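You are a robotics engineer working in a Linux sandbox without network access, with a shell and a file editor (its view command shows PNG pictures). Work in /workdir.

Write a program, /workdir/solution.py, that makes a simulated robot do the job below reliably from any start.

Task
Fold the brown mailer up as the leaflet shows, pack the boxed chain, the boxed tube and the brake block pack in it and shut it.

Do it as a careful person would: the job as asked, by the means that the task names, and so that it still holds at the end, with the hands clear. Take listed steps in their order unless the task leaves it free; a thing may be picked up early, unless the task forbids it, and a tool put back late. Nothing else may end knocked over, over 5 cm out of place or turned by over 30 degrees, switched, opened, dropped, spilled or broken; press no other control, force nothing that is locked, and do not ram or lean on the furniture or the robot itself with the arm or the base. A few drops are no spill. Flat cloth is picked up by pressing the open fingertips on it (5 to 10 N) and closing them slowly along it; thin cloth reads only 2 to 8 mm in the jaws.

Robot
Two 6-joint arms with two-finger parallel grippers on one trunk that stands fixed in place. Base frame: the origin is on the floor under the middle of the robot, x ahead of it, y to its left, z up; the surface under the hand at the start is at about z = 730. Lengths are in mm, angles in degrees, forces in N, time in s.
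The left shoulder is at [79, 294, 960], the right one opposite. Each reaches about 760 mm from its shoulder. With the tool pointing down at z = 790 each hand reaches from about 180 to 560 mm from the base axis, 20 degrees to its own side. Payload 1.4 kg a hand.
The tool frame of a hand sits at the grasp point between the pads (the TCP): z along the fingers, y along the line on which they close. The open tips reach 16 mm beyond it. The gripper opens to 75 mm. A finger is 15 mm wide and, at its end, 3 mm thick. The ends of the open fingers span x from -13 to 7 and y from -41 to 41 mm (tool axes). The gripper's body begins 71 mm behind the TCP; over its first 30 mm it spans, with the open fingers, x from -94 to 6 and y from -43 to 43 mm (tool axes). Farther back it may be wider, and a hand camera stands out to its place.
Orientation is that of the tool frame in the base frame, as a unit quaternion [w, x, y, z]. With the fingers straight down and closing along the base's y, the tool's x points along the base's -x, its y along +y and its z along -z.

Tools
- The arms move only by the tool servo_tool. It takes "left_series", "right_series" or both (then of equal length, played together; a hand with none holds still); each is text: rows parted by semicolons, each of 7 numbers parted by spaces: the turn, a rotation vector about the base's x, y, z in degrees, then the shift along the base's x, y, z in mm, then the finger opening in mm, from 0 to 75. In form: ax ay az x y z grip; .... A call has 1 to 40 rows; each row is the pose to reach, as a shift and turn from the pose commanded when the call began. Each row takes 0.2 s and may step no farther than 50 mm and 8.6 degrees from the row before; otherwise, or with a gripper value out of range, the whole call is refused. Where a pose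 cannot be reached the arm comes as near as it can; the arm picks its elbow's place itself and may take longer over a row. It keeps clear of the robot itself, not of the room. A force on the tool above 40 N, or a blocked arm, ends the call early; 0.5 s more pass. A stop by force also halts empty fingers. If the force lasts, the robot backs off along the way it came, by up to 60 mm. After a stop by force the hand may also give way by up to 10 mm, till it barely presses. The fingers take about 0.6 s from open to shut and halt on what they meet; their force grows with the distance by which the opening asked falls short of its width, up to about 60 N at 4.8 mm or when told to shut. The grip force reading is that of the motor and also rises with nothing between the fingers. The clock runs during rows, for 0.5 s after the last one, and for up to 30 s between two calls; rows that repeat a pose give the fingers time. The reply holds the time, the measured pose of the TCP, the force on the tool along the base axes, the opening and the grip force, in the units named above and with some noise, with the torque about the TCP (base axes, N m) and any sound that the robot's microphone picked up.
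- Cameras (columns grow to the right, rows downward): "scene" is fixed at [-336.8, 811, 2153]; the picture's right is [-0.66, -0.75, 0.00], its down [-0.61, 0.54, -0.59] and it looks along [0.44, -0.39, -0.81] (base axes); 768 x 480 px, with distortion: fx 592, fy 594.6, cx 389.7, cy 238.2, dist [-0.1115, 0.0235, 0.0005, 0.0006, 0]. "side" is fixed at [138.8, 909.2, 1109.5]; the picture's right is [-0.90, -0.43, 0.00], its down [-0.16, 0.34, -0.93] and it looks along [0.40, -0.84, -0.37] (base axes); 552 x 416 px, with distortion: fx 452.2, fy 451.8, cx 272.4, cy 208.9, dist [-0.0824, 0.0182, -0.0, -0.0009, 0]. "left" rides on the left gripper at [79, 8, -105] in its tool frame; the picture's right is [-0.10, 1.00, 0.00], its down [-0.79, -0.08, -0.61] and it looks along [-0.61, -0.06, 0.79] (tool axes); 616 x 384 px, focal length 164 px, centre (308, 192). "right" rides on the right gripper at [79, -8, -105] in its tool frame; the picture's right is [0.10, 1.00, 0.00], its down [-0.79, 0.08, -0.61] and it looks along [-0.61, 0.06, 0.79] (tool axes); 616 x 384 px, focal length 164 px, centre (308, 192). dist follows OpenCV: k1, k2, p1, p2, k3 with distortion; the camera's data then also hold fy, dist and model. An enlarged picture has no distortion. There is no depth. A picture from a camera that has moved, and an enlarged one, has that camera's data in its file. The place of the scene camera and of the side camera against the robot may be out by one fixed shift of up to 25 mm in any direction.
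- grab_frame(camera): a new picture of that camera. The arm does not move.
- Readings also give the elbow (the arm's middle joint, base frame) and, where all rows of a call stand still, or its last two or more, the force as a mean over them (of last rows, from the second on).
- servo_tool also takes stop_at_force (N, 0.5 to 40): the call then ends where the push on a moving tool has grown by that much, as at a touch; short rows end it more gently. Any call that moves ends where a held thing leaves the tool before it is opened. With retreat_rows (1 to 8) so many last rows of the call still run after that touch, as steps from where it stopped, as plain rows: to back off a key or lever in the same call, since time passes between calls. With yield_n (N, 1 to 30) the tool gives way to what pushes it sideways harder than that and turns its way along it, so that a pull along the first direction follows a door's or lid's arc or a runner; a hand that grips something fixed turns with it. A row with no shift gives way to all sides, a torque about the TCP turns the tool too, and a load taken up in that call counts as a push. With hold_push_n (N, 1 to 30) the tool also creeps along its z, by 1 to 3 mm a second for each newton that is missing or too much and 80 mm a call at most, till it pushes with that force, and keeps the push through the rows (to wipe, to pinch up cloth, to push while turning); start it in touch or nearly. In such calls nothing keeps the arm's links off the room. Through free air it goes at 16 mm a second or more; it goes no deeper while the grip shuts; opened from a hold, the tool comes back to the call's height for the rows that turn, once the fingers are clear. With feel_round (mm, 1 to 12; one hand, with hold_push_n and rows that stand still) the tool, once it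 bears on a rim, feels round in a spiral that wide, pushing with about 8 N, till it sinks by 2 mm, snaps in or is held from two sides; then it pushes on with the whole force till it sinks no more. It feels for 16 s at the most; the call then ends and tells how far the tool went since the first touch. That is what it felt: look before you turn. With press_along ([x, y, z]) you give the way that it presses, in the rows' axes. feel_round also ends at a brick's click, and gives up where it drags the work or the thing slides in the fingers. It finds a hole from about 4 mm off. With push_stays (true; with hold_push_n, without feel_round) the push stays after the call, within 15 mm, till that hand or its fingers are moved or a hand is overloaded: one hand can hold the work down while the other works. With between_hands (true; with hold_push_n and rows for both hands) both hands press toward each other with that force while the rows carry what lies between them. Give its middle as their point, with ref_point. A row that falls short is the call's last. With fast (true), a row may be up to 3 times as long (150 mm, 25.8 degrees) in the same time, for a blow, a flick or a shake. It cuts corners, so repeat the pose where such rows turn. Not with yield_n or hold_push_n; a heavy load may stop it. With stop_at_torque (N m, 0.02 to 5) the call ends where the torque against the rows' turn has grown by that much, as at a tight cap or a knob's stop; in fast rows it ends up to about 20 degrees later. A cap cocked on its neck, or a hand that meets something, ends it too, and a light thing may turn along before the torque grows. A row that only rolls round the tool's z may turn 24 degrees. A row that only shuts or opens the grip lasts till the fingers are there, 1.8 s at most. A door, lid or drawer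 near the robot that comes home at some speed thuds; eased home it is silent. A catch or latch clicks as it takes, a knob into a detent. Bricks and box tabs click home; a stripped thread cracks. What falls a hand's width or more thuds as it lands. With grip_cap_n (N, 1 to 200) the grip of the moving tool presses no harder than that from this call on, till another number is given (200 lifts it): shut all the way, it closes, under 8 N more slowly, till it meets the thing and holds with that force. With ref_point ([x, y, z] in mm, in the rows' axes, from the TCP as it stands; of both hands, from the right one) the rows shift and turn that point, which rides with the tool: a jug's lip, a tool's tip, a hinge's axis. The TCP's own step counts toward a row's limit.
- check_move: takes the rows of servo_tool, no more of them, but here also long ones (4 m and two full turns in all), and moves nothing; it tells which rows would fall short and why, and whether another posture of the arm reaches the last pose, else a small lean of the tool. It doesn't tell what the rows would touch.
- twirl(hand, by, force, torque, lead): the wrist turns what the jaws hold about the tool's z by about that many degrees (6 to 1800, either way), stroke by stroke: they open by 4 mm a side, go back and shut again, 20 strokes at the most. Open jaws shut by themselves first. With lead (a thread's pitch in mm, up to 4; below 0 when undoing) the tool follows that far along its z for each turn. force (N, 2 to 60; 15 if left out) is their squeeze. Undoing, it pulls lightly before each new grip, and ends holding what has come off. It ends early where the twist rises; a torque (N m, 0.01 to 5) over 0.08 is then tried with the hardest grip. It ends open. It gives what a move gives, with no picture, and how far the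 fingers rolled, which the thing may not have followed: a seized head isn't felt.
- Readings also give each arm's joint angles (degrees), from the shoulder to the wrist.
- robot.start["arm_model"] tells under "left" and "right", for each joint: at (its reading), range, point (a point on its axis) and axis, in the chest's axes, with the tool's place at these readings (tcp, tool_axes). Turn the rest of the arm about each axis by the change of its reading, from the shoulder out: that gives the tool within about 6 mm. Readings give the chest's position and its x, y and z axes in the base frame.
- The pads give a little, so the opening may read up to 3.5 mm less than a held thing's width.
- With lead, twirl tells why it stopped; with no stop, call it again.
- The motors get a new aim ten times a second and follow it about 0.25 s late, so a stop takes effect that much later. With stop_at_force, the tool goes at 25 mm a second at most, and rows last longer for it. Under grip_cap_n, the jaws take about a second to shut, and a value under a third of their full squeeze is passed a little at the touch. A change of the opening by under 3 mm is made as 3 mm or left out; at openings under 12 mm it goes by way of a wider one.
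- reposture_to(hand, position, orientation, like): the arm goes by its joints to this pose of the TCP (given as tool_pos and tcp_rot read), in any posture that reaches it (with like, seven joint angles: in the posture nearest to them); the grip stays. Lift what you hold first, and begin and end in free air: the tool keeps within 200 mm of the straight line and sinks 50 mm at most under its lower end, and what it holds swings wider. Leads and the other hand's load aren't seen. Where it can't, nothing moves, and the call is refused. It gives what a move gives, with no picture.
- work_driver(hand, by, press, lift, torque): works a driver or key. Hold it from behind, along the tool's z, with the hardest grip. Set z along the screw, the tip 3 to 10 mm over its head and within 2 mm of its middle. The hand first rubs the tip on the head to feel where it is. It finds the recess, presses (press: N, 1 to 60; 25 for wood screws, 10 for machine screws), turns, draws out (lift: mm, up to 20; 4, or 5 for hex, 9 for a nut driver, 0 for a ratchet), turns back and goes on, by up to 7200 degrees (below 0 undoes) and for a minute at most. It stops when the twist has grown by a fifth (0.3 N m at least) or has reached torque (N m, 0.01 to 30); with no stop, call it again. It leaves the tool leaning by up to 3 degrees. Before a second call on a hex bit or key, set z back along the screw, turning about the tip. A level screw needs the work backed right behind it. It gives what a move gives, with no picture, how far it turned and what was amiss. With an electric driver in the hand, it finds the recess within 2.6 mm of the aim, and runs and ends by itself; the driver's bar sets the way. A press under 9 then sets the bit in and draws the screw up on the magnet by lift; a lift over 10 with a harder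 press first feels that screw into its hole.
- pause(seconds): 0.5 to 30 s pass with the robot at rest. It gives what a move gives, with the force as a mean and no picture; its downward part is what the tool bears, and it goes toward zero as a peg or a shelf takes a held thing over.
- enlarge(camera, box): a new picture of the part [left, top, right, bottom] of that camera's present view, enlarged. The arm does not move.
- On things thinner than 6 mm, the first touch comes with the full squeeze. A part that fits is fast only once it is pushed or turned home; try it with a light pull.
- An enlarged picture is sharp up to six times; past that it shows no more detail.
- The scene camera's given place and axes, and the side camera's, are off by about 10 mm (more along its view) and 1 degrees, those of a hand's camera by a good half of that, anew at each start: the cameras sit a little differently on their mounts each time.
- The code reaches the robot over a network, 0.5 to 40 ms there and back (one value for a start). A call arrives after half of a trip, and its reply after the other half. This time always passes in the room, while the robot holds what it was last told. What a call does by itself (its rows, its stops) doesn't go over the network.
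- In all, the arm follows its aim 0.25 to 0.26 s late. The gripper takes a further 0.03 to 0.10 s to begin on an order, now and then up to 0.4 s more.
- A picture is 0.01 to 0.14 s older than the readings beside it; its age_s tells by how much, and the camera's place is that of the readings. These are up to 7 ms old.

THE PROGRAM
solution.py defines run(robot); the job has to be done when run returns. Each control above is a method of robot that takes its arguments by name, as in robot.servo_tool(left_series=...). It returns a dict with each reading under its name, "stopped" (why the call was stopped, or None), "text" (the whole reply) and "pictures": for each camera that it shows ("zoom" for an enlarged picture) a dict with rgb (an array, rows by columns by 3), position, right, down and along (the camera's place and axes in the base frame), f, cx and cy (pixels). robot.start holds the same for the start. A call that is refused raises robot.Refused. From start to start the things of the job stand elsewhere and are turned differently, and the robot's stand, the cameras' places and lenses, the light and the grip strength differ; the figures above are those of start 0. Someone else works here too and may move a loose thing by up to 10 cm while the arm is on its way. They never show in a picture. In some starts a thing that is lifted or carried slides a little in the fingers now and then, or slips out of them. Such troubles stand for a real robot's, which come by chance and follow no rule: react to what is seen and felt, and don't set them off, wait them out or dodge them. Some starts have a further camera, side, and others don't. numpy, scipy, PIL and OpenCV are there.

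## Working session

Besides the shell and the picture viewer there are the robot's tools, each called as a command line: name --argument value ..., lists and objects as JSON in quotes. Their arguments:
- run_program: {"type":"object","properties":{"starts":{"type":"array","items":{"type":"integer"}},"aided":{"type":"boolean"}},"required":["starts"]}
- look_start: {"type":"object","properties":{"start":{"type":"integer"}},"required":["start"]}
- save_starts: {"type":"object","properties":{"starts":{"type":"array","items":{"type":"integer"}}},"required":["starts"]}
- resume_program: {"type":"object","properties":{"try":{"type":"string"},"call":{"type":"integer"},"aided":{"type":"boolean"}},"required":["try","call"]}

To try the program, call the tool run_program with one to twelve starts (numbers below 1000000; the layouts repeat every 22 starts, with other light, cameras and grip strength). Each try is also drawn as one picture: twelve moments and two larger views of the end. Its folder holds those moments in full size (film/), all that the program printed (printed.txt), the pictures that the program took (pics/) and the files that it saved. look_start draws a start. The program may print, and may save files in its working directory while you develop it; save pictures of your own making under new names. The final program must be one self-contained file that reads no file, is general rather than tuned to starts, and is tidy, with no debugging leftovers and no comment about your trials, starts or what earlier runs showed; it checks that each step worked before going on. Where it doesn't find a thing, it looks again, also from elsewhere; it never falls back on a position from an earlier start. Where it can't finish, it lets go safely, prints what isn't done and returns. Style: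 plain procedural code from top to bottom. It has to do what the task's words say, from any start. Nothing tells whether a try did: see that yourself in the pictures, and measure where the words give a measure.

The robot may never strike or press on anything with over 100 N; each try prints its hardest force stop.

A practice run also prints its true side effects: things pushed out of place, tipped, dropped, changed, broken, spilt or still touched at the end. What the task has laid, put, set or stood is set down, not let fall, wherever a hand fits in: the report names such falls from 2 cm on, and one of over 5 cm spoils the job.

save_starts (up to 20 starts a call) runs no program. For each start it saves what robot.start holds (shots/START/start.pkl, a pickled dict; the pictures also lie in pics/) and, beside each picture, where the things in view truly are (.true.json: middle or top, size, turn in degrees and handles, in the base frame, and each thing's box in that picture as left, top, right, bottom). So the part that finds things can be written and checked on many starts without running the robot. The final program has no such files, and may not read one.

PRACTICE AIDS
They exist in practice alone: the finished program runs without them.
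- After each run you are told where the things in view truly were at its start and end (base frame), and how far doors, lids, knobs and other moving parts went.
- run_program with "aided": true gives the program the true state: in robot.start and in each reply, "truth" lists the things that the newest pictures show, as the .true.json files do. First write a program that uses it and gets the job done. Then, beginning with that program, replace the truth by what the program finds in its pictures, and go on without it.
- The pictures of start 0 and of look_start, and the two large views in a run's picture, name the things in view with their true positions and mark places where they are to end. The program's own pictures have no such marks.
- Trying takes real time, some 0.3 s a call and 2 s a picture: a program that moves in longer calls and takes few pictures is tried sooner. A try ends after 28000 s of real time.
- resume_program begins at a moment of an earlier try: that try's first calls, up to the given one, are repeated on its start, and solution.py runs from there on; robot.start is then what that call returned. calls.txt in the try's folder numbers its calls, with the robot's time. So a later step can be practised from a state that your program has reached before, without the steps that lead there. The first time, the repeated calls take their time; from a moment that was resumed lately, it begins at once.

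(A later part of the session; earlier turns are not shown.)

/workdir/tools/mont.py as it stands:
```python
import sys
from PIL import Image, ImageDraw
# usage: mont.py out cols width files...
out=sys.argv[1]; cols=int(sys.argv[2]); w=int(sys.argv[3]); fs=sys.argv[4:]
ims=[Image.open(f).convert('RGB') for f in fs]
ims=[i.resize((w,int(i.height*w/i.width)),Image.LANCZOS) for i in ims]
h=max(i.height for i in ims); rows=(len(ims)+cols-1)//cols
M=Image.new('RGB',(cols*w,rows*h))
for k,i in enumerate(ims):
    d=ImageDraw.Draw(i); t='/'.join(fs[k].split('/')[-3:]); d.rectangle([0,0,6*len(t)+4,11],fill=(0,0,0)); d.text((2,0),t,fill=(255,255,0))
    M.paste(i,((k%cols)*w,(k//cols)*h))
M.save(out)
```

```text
truly, parts that move: brown mailer right front ear turns from 90 (shut) to 0 (open) degrees: -0 at the start, -0.6 to 147.5 on the way, 89.5 at the end; brown mailer right outer wall turns from 90 (shut) to 0 (open) degrees: -0 at the start, -0 to 90.4 on the way, 89.7 at the end; brown mailer front wall turns from 90 (shut) to 0 (open) degrees: -0 at the start, -0 to 126.6 on the way, 86.3 at the end; brown mailer right wall top turns from 90 (shut) to 0 (open) degrees: 0 at the start, -0.1 to 82.6 on the way, 78.8 at the end; brown mailer right inner wall turns from 90 (shut) to 0 (open) degrees: 0 at the start, 0 to 110.9 on the way, 101.6 at the end; brown mailer right back ear turns from 90 (shut) to 0 (open) degrees: 0 at the start, 0 to 154 on the way, 89.5 at the end; brown mailer back wall turns from 90 (shut) to 0 (open) degrees: -0 at the start, -1.1 to 90.4 on the way, 86.3 at the end; brown mailer left front ear turns from 90 (shut) to 0 (open) degrees: -0 at the start, -0.1 to 149.9 on the way, 89.5 at the end

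start 47: the program ran to its end; ended at 1474 s after 611 calls; force stops 1, the hardest at 40 N; side effects: none; picture: runs/091_start47/film.png
truly, at the start (base frame, mm): brown mailer middle [404.0, -5.0, 731.0], turned -103.0 degrees; boxed chain middle [444.0, -348.0, 749.0], turned 108.0 degrees; brown mailer inside top [408.0, -6.0, 733.0], turned -103.0 degrees; boxed tube middle [366.0, -371.0, 755.0], turned 105.0 degrees; brake block pack middle [517.0, -326.0, 748.0], turned 107.0 degrees; brown mailer front wall middle [317.0, 15.0, 731.0], turned to 0.0 degrees (shut 90.0, open 0.0); brown mailer right front ear middle [290.0, -103.0, 731.0], turned to -0.0 degrees (shut 90.0, open 0.0); brown mailer left front ear middle [346.0, 133.0, 731.0], turned to -0.0 degrees (shut 90.0, open 0.0); bicycle spares board middle [443.0, -348.0, 734.0], turned 107.0 degrees; brown mailer right inner wall middle [359.0, -196.0, 731.0], turned to 0.0 degrees (shut 90.0, open 0.0); brown mailer right outer wall middle [374.0, -131.0, 731.0], turned to -0.0 degrees (shut 90.0, open 0.0); brown mailer left outer wall middle [434.0, 120.0, 731.0], turned to -0.0 degrees (shut 90.0, open 0.0); brown mailer right wall top middle [366.0, -164.0, 731.0], turned to 0.0 degrees (shut 90.0, open 0.0); brown mailer left wall top middle [441.0, 153.0, 731.0], turned to 0.0 degrees (shut 90.0, open 0.0); brown mailer back wall middle [491.0, -26.0, 731.0], turned to -0.0 degrees (shut 90.0, open 0.0); brown mailer right back ear middle [462.0, -144.0, 731.0], turned to 0.0 degrees (shut 90.0, open 0.0)
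truly, at the end (base frame, mm): brown mailer middle [450.0, 148.0, 731.0], turned -118.0 degrees; boxed chain middle [449.0, 151.0, 743.0], turned 152.0 degrees; brown mailer inside top [453.0, 146.0, 733.0], turned -118.0 degrees; boxed tube middle [419.0, 100.0, 749.0], turned 151.0 degrees; brake block pack middle [476.0, 198.0, 742.0], turned 151.0 degrees; brown mailer lid middle [451.0, 148.0, 799.0], turned to 82.8 degrees (shut 90.0, open 0.0); brown mailer tuck flap middle [400.0, 174.0, 778.0], turned to 96.0 degrees (shut 90.0, open 0.0); brown mailer front wall middle [397.0, 176.0, 762.0], turned to 89.5 degrees (shut 90.0, open 0.0); brown mailer left wall top middle [494.0, 232.0, 793.0], turned to 83.1 degrees (shut 90.0, open 0.0); brown mailer right wall top middle [405.0, 64.0, 793.0], turned to 82.2 degrees (shut 90.0, open 0.0); brown mailer left lid wing middle [487.0, 225.0, 777.0], turned to 94.2 degrees (shut 90.0, open 0.0); brown mailer right lid wing middle [407.0, 73.0, 777.0], turned to 91.1 degrees (shut 90.0, open 0.0); brown mailer left front ear middle [465.0, 248.0, 761.0], turned to 89.5 degrees (shut 90.0, open 0.0); brown mailer left inner wall middle [492.0, 229.0, 763.0], turned to 96.1 degrees (shut 90.0, open 0.0); brown mailer right front ear middle [376.0, 79.0, 761.0], turned to 89.5 degrees (shut 90.0, open 0.0); brown mailer right inner wall middle [407.0, 67.0, 763.0], turned to 97.0 degrees (shut 90.0, open 0.0)
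truly, parts that move: brown mailer front wall turns from 90 (shut) to 0 (open) degrees: 0 at the start, 0 to 132.6 on the way, 89.5 at the end; brown mailer right front ear turns from 90 (shut) to 0 (open) degrees: -0 at the start, -0.5 to 148.9 on the way, 89.5 at the end; brown mailer left front ear turns from 90 (shut) to 0 (open) degrees: -0 at the start, -0.4 to 150.8 on the way, 89.5 at the end; brown mailer right inner wall turns from 90 (shut) to 0 (open) degrees: 0 at the start, 0 to 106.1 on the way, 97 at the end; brown mailer right outer wall turns from 90 (shut) to 0 (open) degrees: -0 at the start, -0 to 90.4 on the way, 89.6 at the end; brown mailer left outer wall turns from 90 (shut) to 0 (open) degrees: -0 at the start, -0 to 90.4 on the way, 89.6 at the end; brown mailer right wall top turns from 90 (shut) to 0 (open) degrees: 0 at the start, 0 to 98.6 on the way, 82.2 at the end; brown mailer left wall top turns from 90 (shut) to 0 (open) degrees: 0 at the start, 0 to 99.4 on the way, 83.1 at the end

start 49: the program ran to its end; ended at 1350 s after 597 calls; force stops 1, the hardest at 45 N; side effects: none; picture: runs/091_start49/film.png
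truly, at the start (base frame, mm): brown mailer middle [418.0, 254.0, 731.0], turned -63.0 degrees; boxed chain middle [603.0, -150.0, 749.0], turned -103.0 degrees; brown mailer inside top [422.0, 256.0, 733.0], turned -63.0 degrees; boxed tube middle [683.0, -171.0, 755.0], turned -106.0 degrees; brake block pack middle [529.0, -132.0, 748.0], turned -104.0 degrees; brown mailer front wall middle [338.0, 214.0, 731.0], turned to 0.0 degrees (shut 90.0, open 0.0); brown mailer right front ear middle [394.0, 107.0, 731.0], turned to -0.0 degrees (shut 90.0, open 0.0); brown mailer right outer wall middle [476.0, 139.0, 731.0], turned to -0.0 degrees (shut 90.0, open 0.0); brown mailer right wall top middle [491.0, 109.0, 731.0], turned to 0.0 degrees (shut 90.0, open 0.0); brown mailer left front ear middle [285.0, 323.0, 731.0], turned to -0.0 degrees (shut 90.0, open 0.0); brown mailer right inner wall middle [506.0, 79.0, 731.0], turned to 0.0 degrees (shut 90.0, open 0.0); brown mailer left outer wall middle [360.0, 370.0, 731.0], turned to -0.0 degrees (shut 90.0, open 0.0); brown mailer back wall middle [498.0, 295.0, 731.0], turned to -0.0 degrees (shut 90.0, open 0.0); brown mailer right back ear middle [551.0, 186.0, 731.0], turned to 0.0 degrees (shut 90.0, open 0.0); brown mailer left wall top middle [345.0, 400.0, 731.0], turned to 0.0 degrees (shut 90.0, open 0.0); brown mailer left inner wall middle [330.0, 430.0, 731.0], turned to 0.0 degrees (shut 90.0, open 0.0)
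truly, at the end (base frame, mm): brown mailer middle [424.0, 149.0, 731.0], turned -123.0 degrees; boxed chain middle [425.0, 147.0, 743.0], turned 152.0 degrees; brown mailer inside top [427.0, 146.0, 733.0], turned -123.0 degrees; boxed tube middle [450.0, 200.0, 749.0], turned 149.0 degrees; brake block pack middle [396.0, 97.0, 742.0], turned 150.0 degrees; brown mailer lid middle [425.0, 148.0, 799.0], turned to 82.4 degrees (shut 90.0, open 0.0); brown mailer tuck flap middle [377.0, 179.0, 779.0], turned to 96.3 degrees (shut 90.0, open 0.0); brown mailer front wall middle [374.0, 181.0, 762.0], turned to 89.5 degrees (shut 90.0, open 0.0); brown mailer left wall top middle [476.0, 228.0, 793.0], turned to 87.2 degrees (shut 90.0, open 0.0); brown mailer right wall top middle [372.0, 69.0, 793.0], turned to 81.5 degrees (shut 90.0, open 0.0); brown mailer left lid wing middle [469.0, 223.0, 777.0], turned to 90.6 degrees (shut 90.0, open 0.0); brown mailer right lid wing middle [374.0, 77.0, 777.0], turned to 89.0 degrees (shut 90.0, open 0.0); brown mailer left front ear middle [448.0, 246.0, 761.0], turned to 89.5 degrees (shut 90.0, open 0.0); brown mailer right front ear middle [344.0, 87.0, 761.0], turned to 89.5 degrees (shut 90.0, open 0.0); brown mailer right inner wall middle [374.0, 72.0, 764.0], turned to 97.8 degrees (shut 90.0, open 0.0); brown mailer left inner wall middle [474.0, 225.0, 763.0], turned to 92.1 degrees (shut 90.0, open 0.0)
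truly, parts that move: brown mailer front wall turns from 90 (shut) to 0 (open) degrees: 0 at the start, 0 to 127.6 on the way, 89.5 at the end; brown mailer right front ear turns from 90 (shut) to 0 (open) degrees: -0 at the start, -0.2 to 149.6 on the way, 89.5 at the end; brown mailer right outer wall turns from 90 (shut) to 0 (open) degrees: -0 at the start, -0 to 90.4 on the way, 89.6 at the end; brown mailer right wall top turns from 90 (shut) to 0 (open) degrees: 0 at the start, 0 to 99 on the way, 81.5 at the end; brown mailer left front ear turns from 90 (shut) to 0 (open) degrees: -0 at the start, -0.5 to 147.3 on the way, 89.5 at the end; brown mailer right inner wall turns from 90 (shut) to 0 (open) degrees: 0 at the start, 0 to 109 on the way, 97.8 at the end; brown mailer left outer wall turns from 90 (shut) to 0 (open) degrees: -0 at the start, -0 to 90.4 on the way, 89.5 at the end; brown mailer back wall turns from 90 (shut) to 0 (open) degrees: -0 at the start, -0.4 to 91.3 on the way, 90.8 at the end

start 50: the program ran to its end; ended at 607 s after 281 calls; force stops 1, the hardest at 40 N; side effects: spares mailer right side is still touched; spares mailer right inner is still touched; spares mailer front is still touched; picture: runs/091_start50/film.png
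truly, at the start (base frame, mm): brown mailer middle [364.0, 220.0, 731.0], turned -120.0 degrees; boxed chain middle [337.0, -208.0, 749.0], turned 155.0 degrees; brown mailer inside top [367.0, 218.0, 733.0], turned -120.0 degrees; boxed tube middle [301.0, -282.0, 755.0], turned 152.0 degrees; brake block pack middle [370.0, -140.0, 748.0], turned 154.0 degrees; brown mailer back wall middle [441.0, 175.0, 731.0], turned to -0.0 degrees (shut 90.0, open 0.0); brown mailer right outer wall middle [299.0, 109.0, 731.0], turned to -0.0 degrees (shut 90.0, open 0.0); brown mailer right back ear middle [379.0, 71.0, 731.0], turned to 0.0 degrees (shut 90.0, open 0.0); brown mailer right wall top middle [282.0, 79.0, 731.0], turned to 0.0 degrees (shut 90.0, open 0.0); brown mailer front wall middle [287.0, 265.0, 731.0], turned to 0.0 degrees (shut 90.0, open 0.0); bicycle spares board middle [336.0, -210.0, 734.0], turned 154.0 degrees; brown mailer right front ear middle [227.0, 160.0, 731.0], turned to -0.0 degrees (shut 90.0, open 0.0); brown mailer right inner wall middle [265.0, 51.0, 731.0], turned to 0.0 degrees (shut 90.0, open 0.0); brown mailer lid middle [517.0, 131.0, 731.0], turned to -0.0 degrees (shut 90.0, open 0.0); brown mailer right lid wing middle [463.0, 36.0, 731.0], turned to 0.0 degrees (shut 90.0, open 0.0); brown mailer left outer wall middle [429.0, 332.0, 731.0], turned to -0.0 degrees (shut 90.0, open 0.0)
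truly, at the end (base frame, mm): brown mailer middle [399.0, 120.0, 731.0], turned -70.0 degrees; boxed chain middle [337.0, -208.0, 749.0], turned 155.0 degrees; brown mailer inside top [403.0, 122.0, 733.0], turned -70.0 degrees; boxed tube middle [301.0, -282.0, 755.0], turned 152.0 degrees; brake block pack middle [370.0, -140.0, 748.0], turned 154.0 degrees; brown mailer right outer wall middle [433.0, 28.0, 762.0], turned to 89.7 degrees (shut 90.0, open 0.0); brown mailer right inner wall middle [431.0, 34.0, 764.0], turned to 99.2 degrees (shut 90.0, open 0.0); brown mailer left front ear middle [334.0, 198.0, 762.0], turned to 88.9 degrees (shut 90.0, open 0.0); brown mailer right front ear middle [400.0, 19.0, 762.0], turned to 89.5 degrees (shut 90.0, open 0.0); brown mailer right wall top middle [432.0, 31.0, 793.0], turned to 81.2 degrees (shut 90.0, open 0.0); brown mailer right back ear middle [464.0, 43.0, 762.0], turned to 89.5 degrees (shut 90.0, open 0.0); brown mailer left outer wall middle [356.0, 238.0, 746.0], turned to 28.3 degrees (shut 90.0, open 0.0); brown mailer left wall top middle [346.0, 266.0, 762.0], turned to 1.0 degrees (shut 90.0, open 0.0); brown mailer left back ear middle [399.0, 221.0, 762.0], turned to 91.1 degrees (shut 90.0, open 0.0); brown mailer left inner wall middle [336.0, 293.0, 779.0], turned to 1.1 degrees (shut 90.0, open 0.0); brown mailer front wall middle [342.0, 99.0, 762.0], turned to 86.9 degrees (shut 90.0, open 0.0)
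truly, parts that move: brown mailer back wall turns from 90 (shut) to 0 (open) degrees: -0 at the start, -0.1 to 86.9 on the way, 86.9 at the end; brown mailer right outer wall turns from 90 (shut) to 0 (open) degrees: -0 at the start, -0 to 90.4 on the way, 89.7 at the end; brown mailer right back ear turns from 90 (shut) to 0 (open) degrees: 0 at the start, 0 to 153.3 on the way, 89.5 at the end; brown mailer right wall top turns from 90 (shut) to 0 (open) degrees: 0 at the start, 0 to 98.4 on the way, 81.2 at the end; brown mailer front wall turns from 90 (shut) to 0 (open) degrees: 0 at the start, 0 to 131.5 on the way, 86.9 at the end; brown mailer right front ear turns from 90 (shut) to 0 (open) degrees: -0 at the start, -0 to 150 on the way, 89.5 at the end; brown mailer right inner wall turns from 90 (shut) to 0 (open) degrees: 0 at the start, 0 to 100.2 on the way, 99.2 at the end; brown mailer lid turns from 90 (shut) to 0 (open) degrees: -0 at the start, -0 to 0.4 on the way, -0 at the end

start 51: the program ran to its end; ended at 1260 s after 591 calls; force stops 0; side effects: none; picture: runs/091_start51/film.png
truly, at the start (base frame, mm): brown mailer middle [472.0, 129.0, 731.0], turned 177.0 degrees; boxed chain middle [433.0, -281.0, 749.0], turned 98.0 degrees; brown mailer inside top [472.0, 125.0, 733.0], turned 177.0 degrees; boxed tube middle [352.0, -290.0, 755.0], turned 95.0 degrees; brake block pack middle [508.0, -272.0, 748.0], turned 97.0 degrees; brown mailer right back ear middle [346.0, 48.0, 731.0], turned to 0.0 degrees (shut 90.0, open 0.0); brown mailer right inner wall middle [276.0, 140.0, 731.0], turned to 0.0 degrees (shut 90.0, open 0.0); brown mailer right wall top middle [309.0, 138.0, 731.0], turned to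 0.0 degrees (shut 90.0, open 0.0); brown mailer right outer wall middle [343.0, 136.0, 731.0], turned to -0.0 degrees (shut 90.0, open 0.0); brown mailer right lid wing middle [352.0, -43.0, 731.0], turned to 0.0 degrees (shut 90.0, open 0.0); brown mailer right front ear middle [356.0, 224.0, 731.0], turned to -0.0 degrees (shut 90.0, open 0.0); brown mailer back wall middle [467.0, 39.0, 731.0], turned to -0.0 degrees (shut 90.0, open 0.0); brown mailer tuck flap middle [457.0, -132.0, 731.0], turned to -0.0 degrees (shut 90.0, open 0.0); bicycle spares board middle [431.0, -281.0, 734.0], turned 97.0 degrees; brown mailer lid middle [462.0, -48.0, 731.0], turned to -0.0 degrees (shut 90.0, open 0.0); brown mailer front wall middle [477.0, 218.0, 731.0], turned to 0.0 degrees (shut 90.0, open 0.0)
truly, at the end (base frame, mm): brown mailer middle [439.0, 139.0, 731.0], turned -123.0 degrees; boxed chain middle [440.0, 141.0, 743.0], turned -31.0 degrees; brown mailer inside top [442.0, 137.0, 733.0], turned -123.0 degrees; boxed tube middle [407.0, 93.0, 749.0], turned -33.0 degrees; brake block pack middle [473.0, 189.0, 742.0], turned -32.0 degrees; bicycle spares board middle [431.0, -281.0, 734.0], turned 97.0 degrees; brown mailer left front ear middle [463.0, 236.0, 761.0], turned to 89.5 degrees (shut 90.0, open 0.0); brown mailer left wall top middle [491.0, 218.0, 793.0], turned to 81.6 degrees (shut 90.0, open 0.0); brown mailer front wall middle [389.0, 171.0, 762.0], turned to 89.2 degrees (shut 90.0, open 0.0); brown mailer tuck flap middle [392.0, 170.0, 761.0], turned to 88.6 degrees (shut 90.0, open 0.0); brown mailer left lid wing middle [486.0, 211.0, 768.0], turned to 91.9 degrees (shut 90.0, open 0.0); brown mailer left outer wall middle [493.0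, 221.0, 762.0], turned to 89.6 degrees (shut 90.0, open 0.0); brown mailer left inner wall middle [489.0, 215.0, 763.0], turned to 97.7 degrees (shut 90.0, open 0.0); brown mailer lid middle [439.0, 139.0, 790.0], turned to 91.0 degrees (shut 90.0, open 0.0); brown mailer left back ear middle [518.0, 201.0, 760.0], turned to 89.5 degrees (shut 90.0, open 0.0); brown mailer right front ear middle [359.0, 77.0, 761.0], turned to 89.5 degrees (shut 90.0, open 0.0)
truly, parts that move: brown mailer right back ear turns from 90 (shut) to 0 (open) degrees: 0 at the start, 0 to 153.1 on the way, 89.5 at the end; brown mailer right inner wall turns from 90 (shut) to 0 (open) degrees: 0 at the start, 0 to 110.9 on the way, 99.1 at the end; brown mailer right wall top turns from 90 (shut) to 0 (open) degrees: 0 at the start, 0 to 96.1 on the way, 80.1 at the end; brown mailer right outer wall turns from 90 (shut) to 0 (open) degrees: -0 at the start, -0 to 90.4 on the way, 89.6 at the end; brown mailer right lid wing turns from 90 (shut) to 0 (open) degrees: 0 at the start, 0 to 156.5 on the way, 89 at the end; brown mailer right front ear turns from 90 (shut) to 0 (open) degrees: -0 at the start, -0.4 to 150.4 on the way, 89.5 at the end; brown mailer back wall turns from 90 (shut) to 0 (open) degrees: -0 at the start, -0.1 to 92.3 on the way, 91.2 at the end; brown mailer tuck flap turns from 90 (shut) to 0 (open) degrees: -0 at the start, -7.2 to 136.3 on the way, 88.6 at the end

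start 52: the program ran to its end; ended at 1419 s after 686 calls; force stops 1, the hardest at 50 N; side effects: none; picture: runs/091_start52/film.png
truly, at the start (base frame, mm): brown mailer middle [297.0, 132.0, 731.0], turned -70.0 degrees; boxed chain middle [501.0, -251.0, 749.0], turned 74.0 degrees; brown mailer inside top [301.0, 134.0, 733.0], turned -70.0 degrees; boxed tube middle [422.0, -227.0, 755.0], turned 71.0 degrees; brake block pack middle [573.0, -273.0, 748.0], turned 73.0 degrees; brown mailer right outer wall middle [342.0, 11.0, 731.0], turned to -0.0 degrees (shut 90.0, open 0.0); brown mailer right wall top middle [354.0, -20.0, 731.0], turned to 0.0 degrees (shut 90.0, open 0.0); brown mailer right back ear middle [422.0, 50.0, 731.0], turned to 0.0 degrees (shut 90.0, open 0.0); brown mailer back wall middle [381.0, 164.0, 731.0], turned to -0.0 degrees (shut 90.0, open 0.0); brown mailer right front ear middle [257.0, -12.0, 731.0], turned to -0.0 degrees (shut 90.0, open 0.0); brown mailer front wall middle [213.0, 101.0, 731.0], turned to 0.0 degrees (shut 90.0, open 0.0); brown mailer right inner wall middle [365.0, -51.0, 731.0], turned to 0.0 degrees (shut 90.0, open 0.0); brown mailer right lid wing middle [502.0, 92.0, 731.0], turned to 0.0 degrees (shut 90.0, open 0.0); brown mailer lid middle [463.0, 194.0, 731.0], turned to -0.0 degrees (shut 90.0, open 0.0); brown mailer left outer wall middle [252.0, 253.0, 731.0], turned to -0.0 degrees (shut 90.0, open 0.0); brown mailer left back ear middle [337.0, 277.0, 731.0], turned to 0.0 degrees (shut 90.0, open 0.0)
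truly, at the end (base frame, mm): brown mailer middle [413.0, 149.0, 731.0], turned -118.0 degrees; boxed chain middle [423.0, 152.0, 743.0], turned -28.0 degrees; brown mailer inside top [417.0, 147.0, 733.0], turned -118.0 degrees; boxed tube middle [389.0, 102.0, 749.0], turned -28.0 degrees; brake block pack middle [449.0, 204.0, 742.0], turned -29.0 degrees; brown mailer left front ear middle [429.0, 248.0, 761.0], turned to 89.5 degrees (shut 90.0, open 0.0); brown mailer left wall top middle [458.0, 233.0, 793.0], turned to 82.6 degrees (shut 90.0, open 0.0); brown mailer left lid wing middle [455.0, 226.0, 768.0], turned to 89.0 degrees (shut 90.0, open 0.0); brown mailer left outer wall middle [460.0, 236.0, 762.0], turned to 89.6 degrees (shut 90.0, open 0.0); brown mailer left inner wall middle [456.0, 229.0, 763.0], turned to 96.7 degrees (shut 90.0, open 0.0); brown mailer front wall middle [361.0, 177.0, 762.0], turned to 89.4 degrees (shut 90.0, open 0.0); brown mailer tuck flap middle [364.0, 175.0, 762.0], turned to 89.0 degrees (shut 90.0, open 0.0); brown mailer left back ear middle [487.0, 217.0, 760.0], turned to 89.5 degrees (shut 90.0, open 0.0); brown mailer lid middle [414.0, 148.0, 791.0], turned to 90.6 degrees (shut 90.0, open 0.0); bicycle spares board middle [498.0, -250.0, 734.0], turned 73.0 degrees; brown mailer back wall middle [465.0, 121.0, 762.0], turned to 91.0 degrees (shut 90.0, open 0.0)
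truly, parts that move: brown mailer right outer wall turns from 90 (shut) to 0 (open) degrees: -0 at the start, -0 to 90.4 on the way, 89.6 at the end; brown mailer right wall top turns from 90 (shut) to 0 (open) degrees: 0 at the start, -0.1 to 92.2 on the way, 84.8 at the end; brown mailer right back ear turns from 90 (shut) to 0 (open) degrees: 0 at the start, 0 to 152.8 on the way, 89.5 at the end; brown mailer back wall turns from 90 (shut) to 0 (open) degrees: -0 at the start, -0.1 to 91.4 on the way, 91 at the end; brown mailer right front ear turns from 90 (shut) to 0 (open) degrees: -0 at the start, -0.1 to 151.9 on the way, 89.5 at the end; brown mailer front wall turns from 90 (shut) to 0 (open) degrees: 0 at the start, 0 to 126.5 on the way, 89.4 at the end; brown mailer right inner wall turns from 90 (shut) to 0 (open) degrees: 0 at the start, 0 to 110.5 on the way, 94.4 at the end; brown mailer right lid wing turns from 90 (shut) to 0 (open) degrees: 0 at the start, 0 to 156.3 on the way, 89 at the end

start 56: the program ran to its end; ended at 1404 s after 619 calls; force stops 0; side effects: none; picture: runs/091_start56/film.png
truly, at the start (base frame, mm): brown mailer middle [353.0, 157.0, 731.0], turned -103.0 degrees; boxed chain middle [497.0, -308.0, 749.0], turned -67.0 degrees; brown mailer inside top [357.0, 156.0, 733.0], turned -103.0 degrees; boxed tube middle [574.0, -278.0, 755.0], turned -70.0 degrees; brake block pack middle [427.0, -336.0, 748.0], turned -68.0 degrees; brown mailer right outer wall middle [325.0, 32.0, 731.0], turned to -0.0 degrees (shut 90.0, open 0.0); brown mailer right wall top middle [317.0, -1.0, 731.0], turned to 0.0 degrees (shut 90.0, open 0.0); brown mailer right front ear middle [240.0, 59.0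, 731.0], turned to -0.0 degrees (shut 90.0, open 0.0); brown mailer right back ear middle [412.0, 20.0, 731.0], turned to 0.0 degrees (shut 90.0, open 0.0); brown mailer front wall middle [266.0, 177.0, 731.0], turned to 0.0 degrees (shut 90.0, open 0.0); brown mailer right inner wall middle [310.0, -34.0, 731.0], turned to 0.0 degrees (shut 90.0, open 0.0); brown mailer back wall middle [441.0, 137.0, 731.0], turned to -0.0 degrees (shut 90.0, open 0.0); brown mailer right lid wing middle [503.0, 11.0, 731.0], turned to 0.0 degrees (shut 90.0, open 0.0); brown mailer lid middle [526.0, 118.0, 731.0], turned to -0.0 degrees (shut 90.0, open 0.0); brown mailer left outer wall middle [382.0, 283.0, 731.0], turned to -0.0 degrees (shut 90.0, open 0.0); brown mailer left front ear middle [295.0, 295.0, 731.0], turned to -0.0 degrees (shut 90.0, open 0.0)
truly, at the end (base frame, mm): brown mailer middle [439.0, 153.0, 731.0], turned -112.0 degrees; boxed chain middle [433.0, 159.0, 743.0], turned -22.0 degrees; brown mailer inside top [443.0, 152.0, 733.0], turned -112.0 degrees; boxed tube middle [413.0, 103.0, 749.0], turned -22.0 degrees; brake block pack middle [461.0, 209.0, 742.0], turned -21.0 degrees; brown mailer tuck flap middle [383.0, 175.0, 844.0], turned to 65.4 degrees (shut 90.0, open 0.0); brown mailer lid middle [449.0, 149.0, 825.0], turned to 53.9 degrees (shut 90.0, open 0.0); brown mailer right lid wing middle [404.0, 73.0, 807.0], turned to 88.9 degrees (shut 90.0, open 0.0); brown mailer left lid wing middle [468.0, 235.0, 807.0], turned to 89.9 degrees (shut 90.0, open 0.0); brown mailer front wall middle [384.0, 175.0, 762.0], turned to 90.9 degrees (shut 90.0, open 0.0); brown mailer right wall top middle [404.0, 65.0, 793.0], turned to 80.2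 degrees (shut 90.0, open 0.0); brown mailer left wall top middle [474.0, 242.0, 793.0], turned to 83.9 degrees (shut 90.0, open 0.0); brown mailer right front ear middle [374.0, 77.0, 760.0], turned to 89.5 degrees (shut 90.0, open 0.0); brown mailer left front ear middle [444.0, 253.0, 760.0], turned to 89.5 degrees (shut 90.0, open 0.0); brown mailer right inner wall middle [405.0, 68.0, 764.0], turned to 99.0 degrees (shut 90.0, open 0.0); brown mailer left inner wall middle [473.0, 238.0, 763.0], turned to 95.4 degrees (shut 90.0, open 0.0)
truly, parts that move: brown mailer right outer wall turns from 90 (shut) to 0 (open) degrees: -0 at the start, -0 to 90.4 on the way, 89.6 at the end; brown mailer right wall top turns from 90 (shut) to 0 (open) degrees: 0 at the start, 0 to 98 on the way, 80.2 at the end; brown mailer right front ear turns from 90 (shut) to 0 (open) degrees: -0 at the start, -0.5 to 152 on the way, 89.5 at the end; brown mailer right back ear turns from 90 (shut) to 0 (open) degrees: 0 at the start, 0 to 156.9 on the way, 89.5 at the end; brown mailer front wall turns from 90 (shut) to 0 (open) degrees: 0 at the start, 0 to 127.6 on the way, 90.9 at the end; brown mailer right inner wall turns from 90 (shut) to 0 (open) degrees: 0 at the start, 0 to 111.1 on the way, 99 at the end; brown mailer back wall turns from 90 (shut) to 0 (open) degrees: -0 at the start, -0.1 to 91.2 on the way, 91.2 at the end; brown mailer right lid wing turns from 90 (shut) to 0 (open) degrees: 0 at the start, 0 to 157.7 on the way, 88.9 at the end

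start 61: the program ran to its end; ended at 668 s after 316 calls; force stops 1, the hardest at 40 N; side effects: spares mailer left front ear is still touched; spares mailer left back ear is still touched; spares mailer right inner is still touched; picture: runs/091_start61/film.png
truly, at the start (base frame, mm): brown mailer middle [447.0, 290.0, 731.0], turned -102.0 degrees; boxed chain middle [563.0, -94.0, 749.0], turned -120.0 degrees; brown mailer inside top [451.0, 289.0, 733.0], turned -102.0 degrees; boxed tube middle [633.0, -136.0, 755.0], turned -123.0 degrees; brake block pack middle [498.0, -54.0, 748.0], turned -121.0 degrees; brown mailer right front ear middle [335.0, 191.0, 731.0], turned to -0.0 degrees (shut 90.0, open 0.0); brown mailer front wall middle [360.0, 309.0, 731.0], turned to 0.0 degrees (shut 90.0, open 0.0); brown mailer right outer wall middle [419.0, 164.0, 731.0], turned to -0.0 degrees (shut 90.0, open 0.0); brown mailer right wall top middle [412.0, 131.0, 731.0], turned to 0.0 degrees (shut 90.0, open 0.0); brown mailer right inner wall middle [405.0, 99.0, 731.0], turned to 0.0 degrees (shut 90.0, open 0.0); brown mailer right back ear middle [507.0, 153.0, 731.0], turned to 0.0 degrees (shut 90.0, open 0.0); brown mailer back wall middle [535.0, 271.0, 731.0], turned to -0.0 degrees (shut 90.0, open 0.0); brown mailer left front ear middle [387.0, 427.0, 731.0], turned to -0.0 degrees (shut 90.0, open 0.0); brown mailer left outer wall middle [475.0, 416.0, 731.0], turned to -0.0 degrees (shut 90.0, open 0.0); brown mailer left wall top middle [482.0, 449.0, 731.0], turned to 0.0 degrees (shut 90.0, open 0.0); brown mailer right lid wing middle [598.0, 145.0, 731.0], turned to 0.0 degrees (shut 90.0, open 0.0)
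truly, at the end (base frame, mm): brown mailer middle [447.0, 174.0, 732.0], turned -61.0 degrees; boxed chain middle [563.0, -94.0, 749.0], turned -120.0 degrees; brown mailer inside top [451.0, 176.0, 733.0], turned -61.0 degrees; boxed tube middle [633.0, -136.0, 755.0], turned -123.0 degrees; brake block pack middle [498.0, -54.0, 748.0], turned -121.0 degrees; brown mailer right front ear middle [464.0, 74.0, 762.0], turned to 89.4 degrees (shut 90.0, open 0.0); brown mailer left outer wall middle [386.0, 283.0, 747.0], turned to 30.1 degrees (shut 90.0, open 0.0); brown mailer left front ear middle [370.0, 241.0, 762.0], turned to 88.4 degrees (shut 90.0, open 0.0); brown mailer right inner wall middle [489.0, 100.0, 765.0], turned to 92.0 degrees (shut 90.0, open 0.0); brown mailer right outer wall middle [496.0, 88.0, 762.0], turned to 88.9 degrees (shut 90.0, open 0.0); brown mailer left back ear middle [431.0, 274.0, 762.0], turned to 88.7 degrees (shut 90.0, open 0.0); brown mailer right wall top middle [494.0, 90.0, 794.0], turned to 74.6 degrees (shut 90.0, open 0.0); brown mailer left wall top middle [372.0, 309.0, 764.0], turned to 0.9 degrees (shut 90.0, open 0.0); brown mailer right back ear middle [524.0, 108.0, 762.0], turned to 89.4 degrees (shut 90.0, open 0.0); brown mailer left inner wall middle [358.0, 333.0, 782.0], turned to 1.0 degrees (shut 90.0, open 0.0); brown mailer front wall middle [394.0, 144.0, 762.0], turned to 86.4 degrees (shut 90.0, open 0.0)
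truly, parts that move: brown mailer right front ear turns from 90 (shut) to 0 (open) degrees: -0 at the start, -0.3 to 150.6 on the way, 89.4 at the end; brown mailer front wall turns from 90 (shut) to 0 (open) degrees: 0 at the start, 0 to 131.9 on the way, 86.4 at the end; brown mailer right outer wall turns from 90 (shut) to 0 (open) degrees: -0 at the start, -0 to 90.4 on the way, 88.9 at the end; brown mailer right wall top turns from 90 (shut) to 0 (open) degrees: 0 at the start, 0 to 98.4 on the way, 74.6 at the end; brown mailer right inner wall turns from 90 (shut) to 0 (open) degrees: 0 at the start, 0 to 111.1 on the way, 92 at the end; brown mailer right back ear turns from 90 (shut) to 0 (open) degrees: 0 at the start, 0 to 154.9 on the way, 89.4 at the end; brown mailer back wall turns from 90 (shut) to 0 (open) degrees: -0 at the start, -0.1 to 87.3 on the way, 87.3 at the end; brown mailer left front ear turns from 90 (shut) to 0 (open) degrees: -0 at the start, -0.2 to 149.4 on the way, 88.4 at the end

start 62: the program ran to its end; ended at 643 s after 302 calls; force stops 0; side effects: spares mailer right side is still touched; spares mailer right inner is still touched; spares mailer front is still touched; picture: runs/091_start62/film.png
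truly, at the start (base frame, mm): brown mailer middle [405.0, 272.0, 731.0], turned 28.0 degrees; boxed chain middle [469.0, -96.0, 749.0], turned -114.0 degrees; brown mailer inside top [403.0, 275.0, 733.0], turned 28.0 degrees; boxed tube middle [543.0, -130.0, 755.0], turned -117.0 degrees; brake block pack middle [399.0, -65.0, 748.0], turned -115.0 degrees; brown mailer left wall top middle [262.0, 195.0, 731.0], turned to 0.0 degrees (shut 90.0, open 0.0); brown mailer left outer wall middle [291.0, 211.0, 731.0], turned to -0.0 degrees (shut 90.0, open 0.0); brown mailer left front ear middle [340.0, 137.0, 731.0], turned to -0.0 degrees (shut 90.0, open 0.0); brown mailer left inner wall middle [232.0, 179.0, 731.0], turned to 0.0 degrees (shut 90.0, open 0.0); brown mailer left back ear middle [257.0, 292.0, 731.0], turned to 0.0 degrees (shut 90.0, open 0.0); brown mailer front wall middle [447.0, 193.0, 731.0], turned to 0.0 degrees (shut 90.0, open 0.0); brown mailer back wall middle [363.0, 351.0, 731.0], turned to -0.0 degrees (shut 90.0, open 0.0); brown mailer left lid wing middle [224.0, 377.0, 731.0], turned to 0.0 degrees (shut 90.0, open 0.0); brown mailer lid middle [321.0, 428.0, 731.0], turned to -0.0 degrees (shut 90.0, open 0.0); brown mailer right front ear middle [554.0, 251.0, 731.0], turned to -0.0 degrees (shut 90.0, open 0.0); brown mailer right outer wall middle [519.0, 333.0, 731.0], turned to -0.0 degrees (shut 90.0, open 0.0)
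truly, at the end (base frame, mm): brown mailer middle [409.0, 164.0, 732.0], turned -68.0 degrees; boxed chain middle [469.0, -96.0, 749.0], turned -114.0 degrees; brown mailer inside top [413.0, 166.0, 733.0], turned -68.0 degrees; boxed tube middle [543.0, -130.0, 755.0], turned -117.0 degrees; brake block pack middle [399.0, -65.0, 748.0], turned -115.0 degrees; brown mailer right outer wall middle [446.0, 73.0, 762.0], turned to 89.8 degrees (shut 90.0, open 0.0); brown mailer right inner wall middle [443.0, 79.0, 763.0], turned to 98.6 degrees (shut 90.0, open 0.0); brown mailer right front ear middle [412.0, 63.0, 762.0], turned to 89.5 degrees (shut 90.0, open 0.0); brown mailer right back ear middle [476.0, 88.0, 761.0], turned to 89.5 degrees (shut 90.0, open 0.0); brown mailer right wall top middle [444.0, 76.0, 793.0], turned to 81.8 degrees (shut 90.0, open 0.0); brown mailer left front ear middle [342.0, 241.0, 762.0], turned to 88.3 degrees (shut 90.0, open 0.0); brown mailer left outer wall middle [363.0, 281.0, 745.0], turned to 26.7 degrees (shut 90.0, open 0.0); brown mailer left wall top middle [352.0, 309.0, 761.0], turned to 1.0 degrees (shut 90.0, open 0.0); brown mailer left back ear middle [406.0, 265.0, 761.0], turned to 90.8 degrees (shut 90.0, open 0.0); brown mailer front wall middle [353.0, 142.0, 762.0], turned to 86.5 degrees (shut 90.0, open 0.0); brown mailer left inner wall middle [341.0, 337.0, 777.0], turned to 1.1 degrees (shut 90.0, open 0.0)
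truly, parts that move: brown mailer left wall top turns from 90 (shut) to 0 (open) degrees: 0 at the start, -0.1 to 3.2 on the way, 1 at the end; brown mailer left outer wall turns from 90 (shut) to 0 (open) degrees: -0 at the start, -0 to 60.2 on the way, 26.7 at the end; brown mailer left front ear turns from 90 (shut) to 0 (open) degrees: -0 at the start, -0.1 to 148.1 on the way, 88.3 at the end; brown mailer left inner wall turns from 90 (shut) to 0 (open) degrees: 0 at the start, -0.1 to 2.7 on the way, 1.1 at the end; brown mailer left back ear turns from 90 (shut) to 0 (open) degrees: 0 at the start, 0 to 153.8 on the way, 90.8 at the end; brown mailer front wall turns from 90 (shut) to 0 (open) degrees: 0 at the start, 0 to 131.7 on the way, 86.5 at the end; brown mailer back wall turns from 90 (shut) to 0 (open) degrees: -0 at the start, -0.2 to 88.3 on the way, 88.3 at the end; brown mailer left lid wing turns from 90 (shut) to 0 (open) degrees: 0 at the start, 0 to 1.3 on the way, 1.3 at the end

start 63: the program ran to its end; ended at 606 s after 290 calls; force stops 0; side effects: spares mailer right side is still touched; spares mailer right inner is still touched; spares mailer front is still touched; picture: runs/091_start63/film.png
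truly, at the start (base frame, mm): brown mailer middle [419.0, 173.0, 731.0], turned 159.0 degrees; boxed chain middle [324.0, -197.0, 749.0], turned 80.0 degrees; brown mailer inside top [418.0, 169.0, 733.0], turned 159.0 degrees; boxed tube middle [243.0, -182.0, 755.0], turned 77.0 degrees; brake block pack middle [399.0, -212.0, 748.0], turned 79.0 degrees; bicycle spares board middle [322.0, -197.0, 734.0], turned 79.0 degrees; brown mailer right outer wall middle [299.0, 219.0, 731.0], turned to -0.0 degrees (shut 90.0, open 0.0); brown mailer right back ear middle [275.0, 134.0, 731.0], turned to 0.0 degrees (shut 90.0, open 0.0); brown mailer back wall middle [387.0, 89.0, 731.0], turned to -0.0 degrees (shut 90.0, open 0.0); brown mailer right wall top middle [268.0, 232.0, 731.0], turned to 0.0 degrees (shut 90.0, open 0.0); brown mailer tuck flap middle [325.0, -71.0, 731.0], turned to -0.0 degrees (shut 90.0, open 0.0); brown mailer right front ear middle [338.0, 299.0, 731.0], turned to -0.0 degrees (shut 90.0, open 0.0); brown mailer front wall middle [452.0, 256.0, 731.0], turned to 0.0 degrees (shut 90.0, open 0.0); brown mailer right inner wall middle [237.0, 244.0, 731.0], turned to 0.0 degrees (shut 90.0, open 0.0); brown mailer right lid wing middle [253.0, 46.0, 731.0], turned to 0.0 degrees (shut 90.0, open 0.0); brown mailer lid middle [355.0, 7.0, 731.0], turned to -0.0 degrees (shut 90.0, open 0.0)
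truly, at the end (base frame, mm): brown mailer middle [415.0, 112.0, 731.0], turned -72.0 degrees; boxed chain middle [324.0, -197.0, 749.0], turned 80.0 degrees; brown mailer inside top [418.0, 114.0, 733.0], turned -72.0 degrees; boxed tube middle [243.0, -182.0, 755.0], turned 77.0 degrees; brake block pack middle [399.0, -212.0, 748.0], turned 79.0 degrees; brown mailer right outer wall middle [446.0, 19.0, 762.0], turned to 90.0 degrees (shut 90.0, open 0.0); brown mailer right inner wall middle [444.0, 25.0, 764.0], turned to 99.4 degrees (shut 90.0, open 0.0); brown mailer right front ear middle [412.0, 11.0, 762.0], turned to 89.6 degrees (shut 90.0, open 0.0); brown mailer right wall top middle [444.0, 23.0, 793.0], turned to 81.0 degrees (shut 90.0, open 0.0); brown mailer right back ear middle [477.0, 33.0, 762.0], turned to 89.6 degrees (shut 90.0, open 0.0); brown mailer left front ear middle [352.0, 193.0, 762.0], turned to 87.4 degrees (shut 90.0, open 0.0); brown mailer left outer wall middle [375.0, 231.0, 747.0], turned to 30.1 degrees (shut 90.0, open 0.0); brown mailer left wall top middle [366.0, 259.0, 764.0], turned to 1.0 degrees (shut 90.0, open 0.0); brown mailer left back ear middle [417.0, 212.0, 762.0], turned to 92.2 degrees (shut 90.0, open 0.0); brown mailer front wall middle [357.0, 93.0, 762.0], turned to 86.8 degrees (shut 90.0, open 0.0); brown mailer left inner wall middle [357.0, 285.0, 782.0], turned to 1.1 degrees (shut 90.0, open 0.0)
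truly, parts that move: brown mailer right outer wall turns from 90 (shut) to 0 (open) degrees: -0 at the start, -0 to 90.4 on the way, 90 at the end; brown mailer right back ear turns from 90 (shut) to 0 (open) degrees: 0 at the start, 0 to 154.8 on the way, 89.6 at the end; brown mailer back wall turns from 90 (shut) to 0 (open) degrees: -0 at the start, -0.1 to 88.3 on the way, 88.3 at the end; brown mailer right wall top turns from 90 (shut) to 0 (open) degrees: 0 at the start, 0 to 98.3 on the way, 81 at the end; brown mailer tuck flap turns from 90 (shut) to 0 (open) degrees: -0 at the start, -0.5 to -0 on the way, -0.5 at the end; brown mailer right front ear turns from 90 (shut) to 0 (open) degrees: -0 at the start, -0.3 to 152.7 on the way, 89.6 at the end; brown mailer front wall turns from 90 (shut) to 0 (open) degrees: 0 at the start, 0 to 132.9 on the way, 86.8 at the end; brown mailer right inner wall turns from 90 (shut) to 0 (open) degrees: 0 at the start, 0 to 108 on the way, 99.4 at the end
```

```bash
cd /workdir; ls; wc -l src/*; cat tools/g.sh; ls tries 2>/dev/null | tail -15
```

```text
exp
old
pics
runs
shots
solution.py
src
start0
tools
v
   80 src/a_base.py
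  288 src/b_arm.py
  148 src/c_blank.py
  288 src/d_see.py
  106 src/e_look.py
  347 src/f_crease.py
  169 src/g_walls.py
  259 src/h_pack.py
  156 src/i_lid.py
   25 src/j_run.py
  176 src/z_dev.py
 2042 total
#!/bin/bash
# g.sh RUN[_start] [-a]: log without good fits; montage of snaps
r=${1%%_*}; s=${1#*_}; [ "$s" = "$1" ] && s='*'
for d in /workdir/runs/$(printf %03d $r)_start$s; do echo "== ${d##*/}"
if [ "$2" = -a ]; then grep -v "fit calibrate.* ok" $d/log.txt; else grep -v "fit .* ok\|left the tool\|\] edge" $d/log.txt; fi | sed 's/ fit//; s/globals()\[name\](); mark(name) | //; s/; the commanded pose is now the measured one//' | cut -c1-${W:-170}
ls $d/s[0-9][0-9]_*.png >/dev/null 2>&1 && python3 /workdir/tools/mont.py /workdir/v/a.png ${C:-3} ${P:-450} $d/s[0-9][0-9]_*.png; done; true
```

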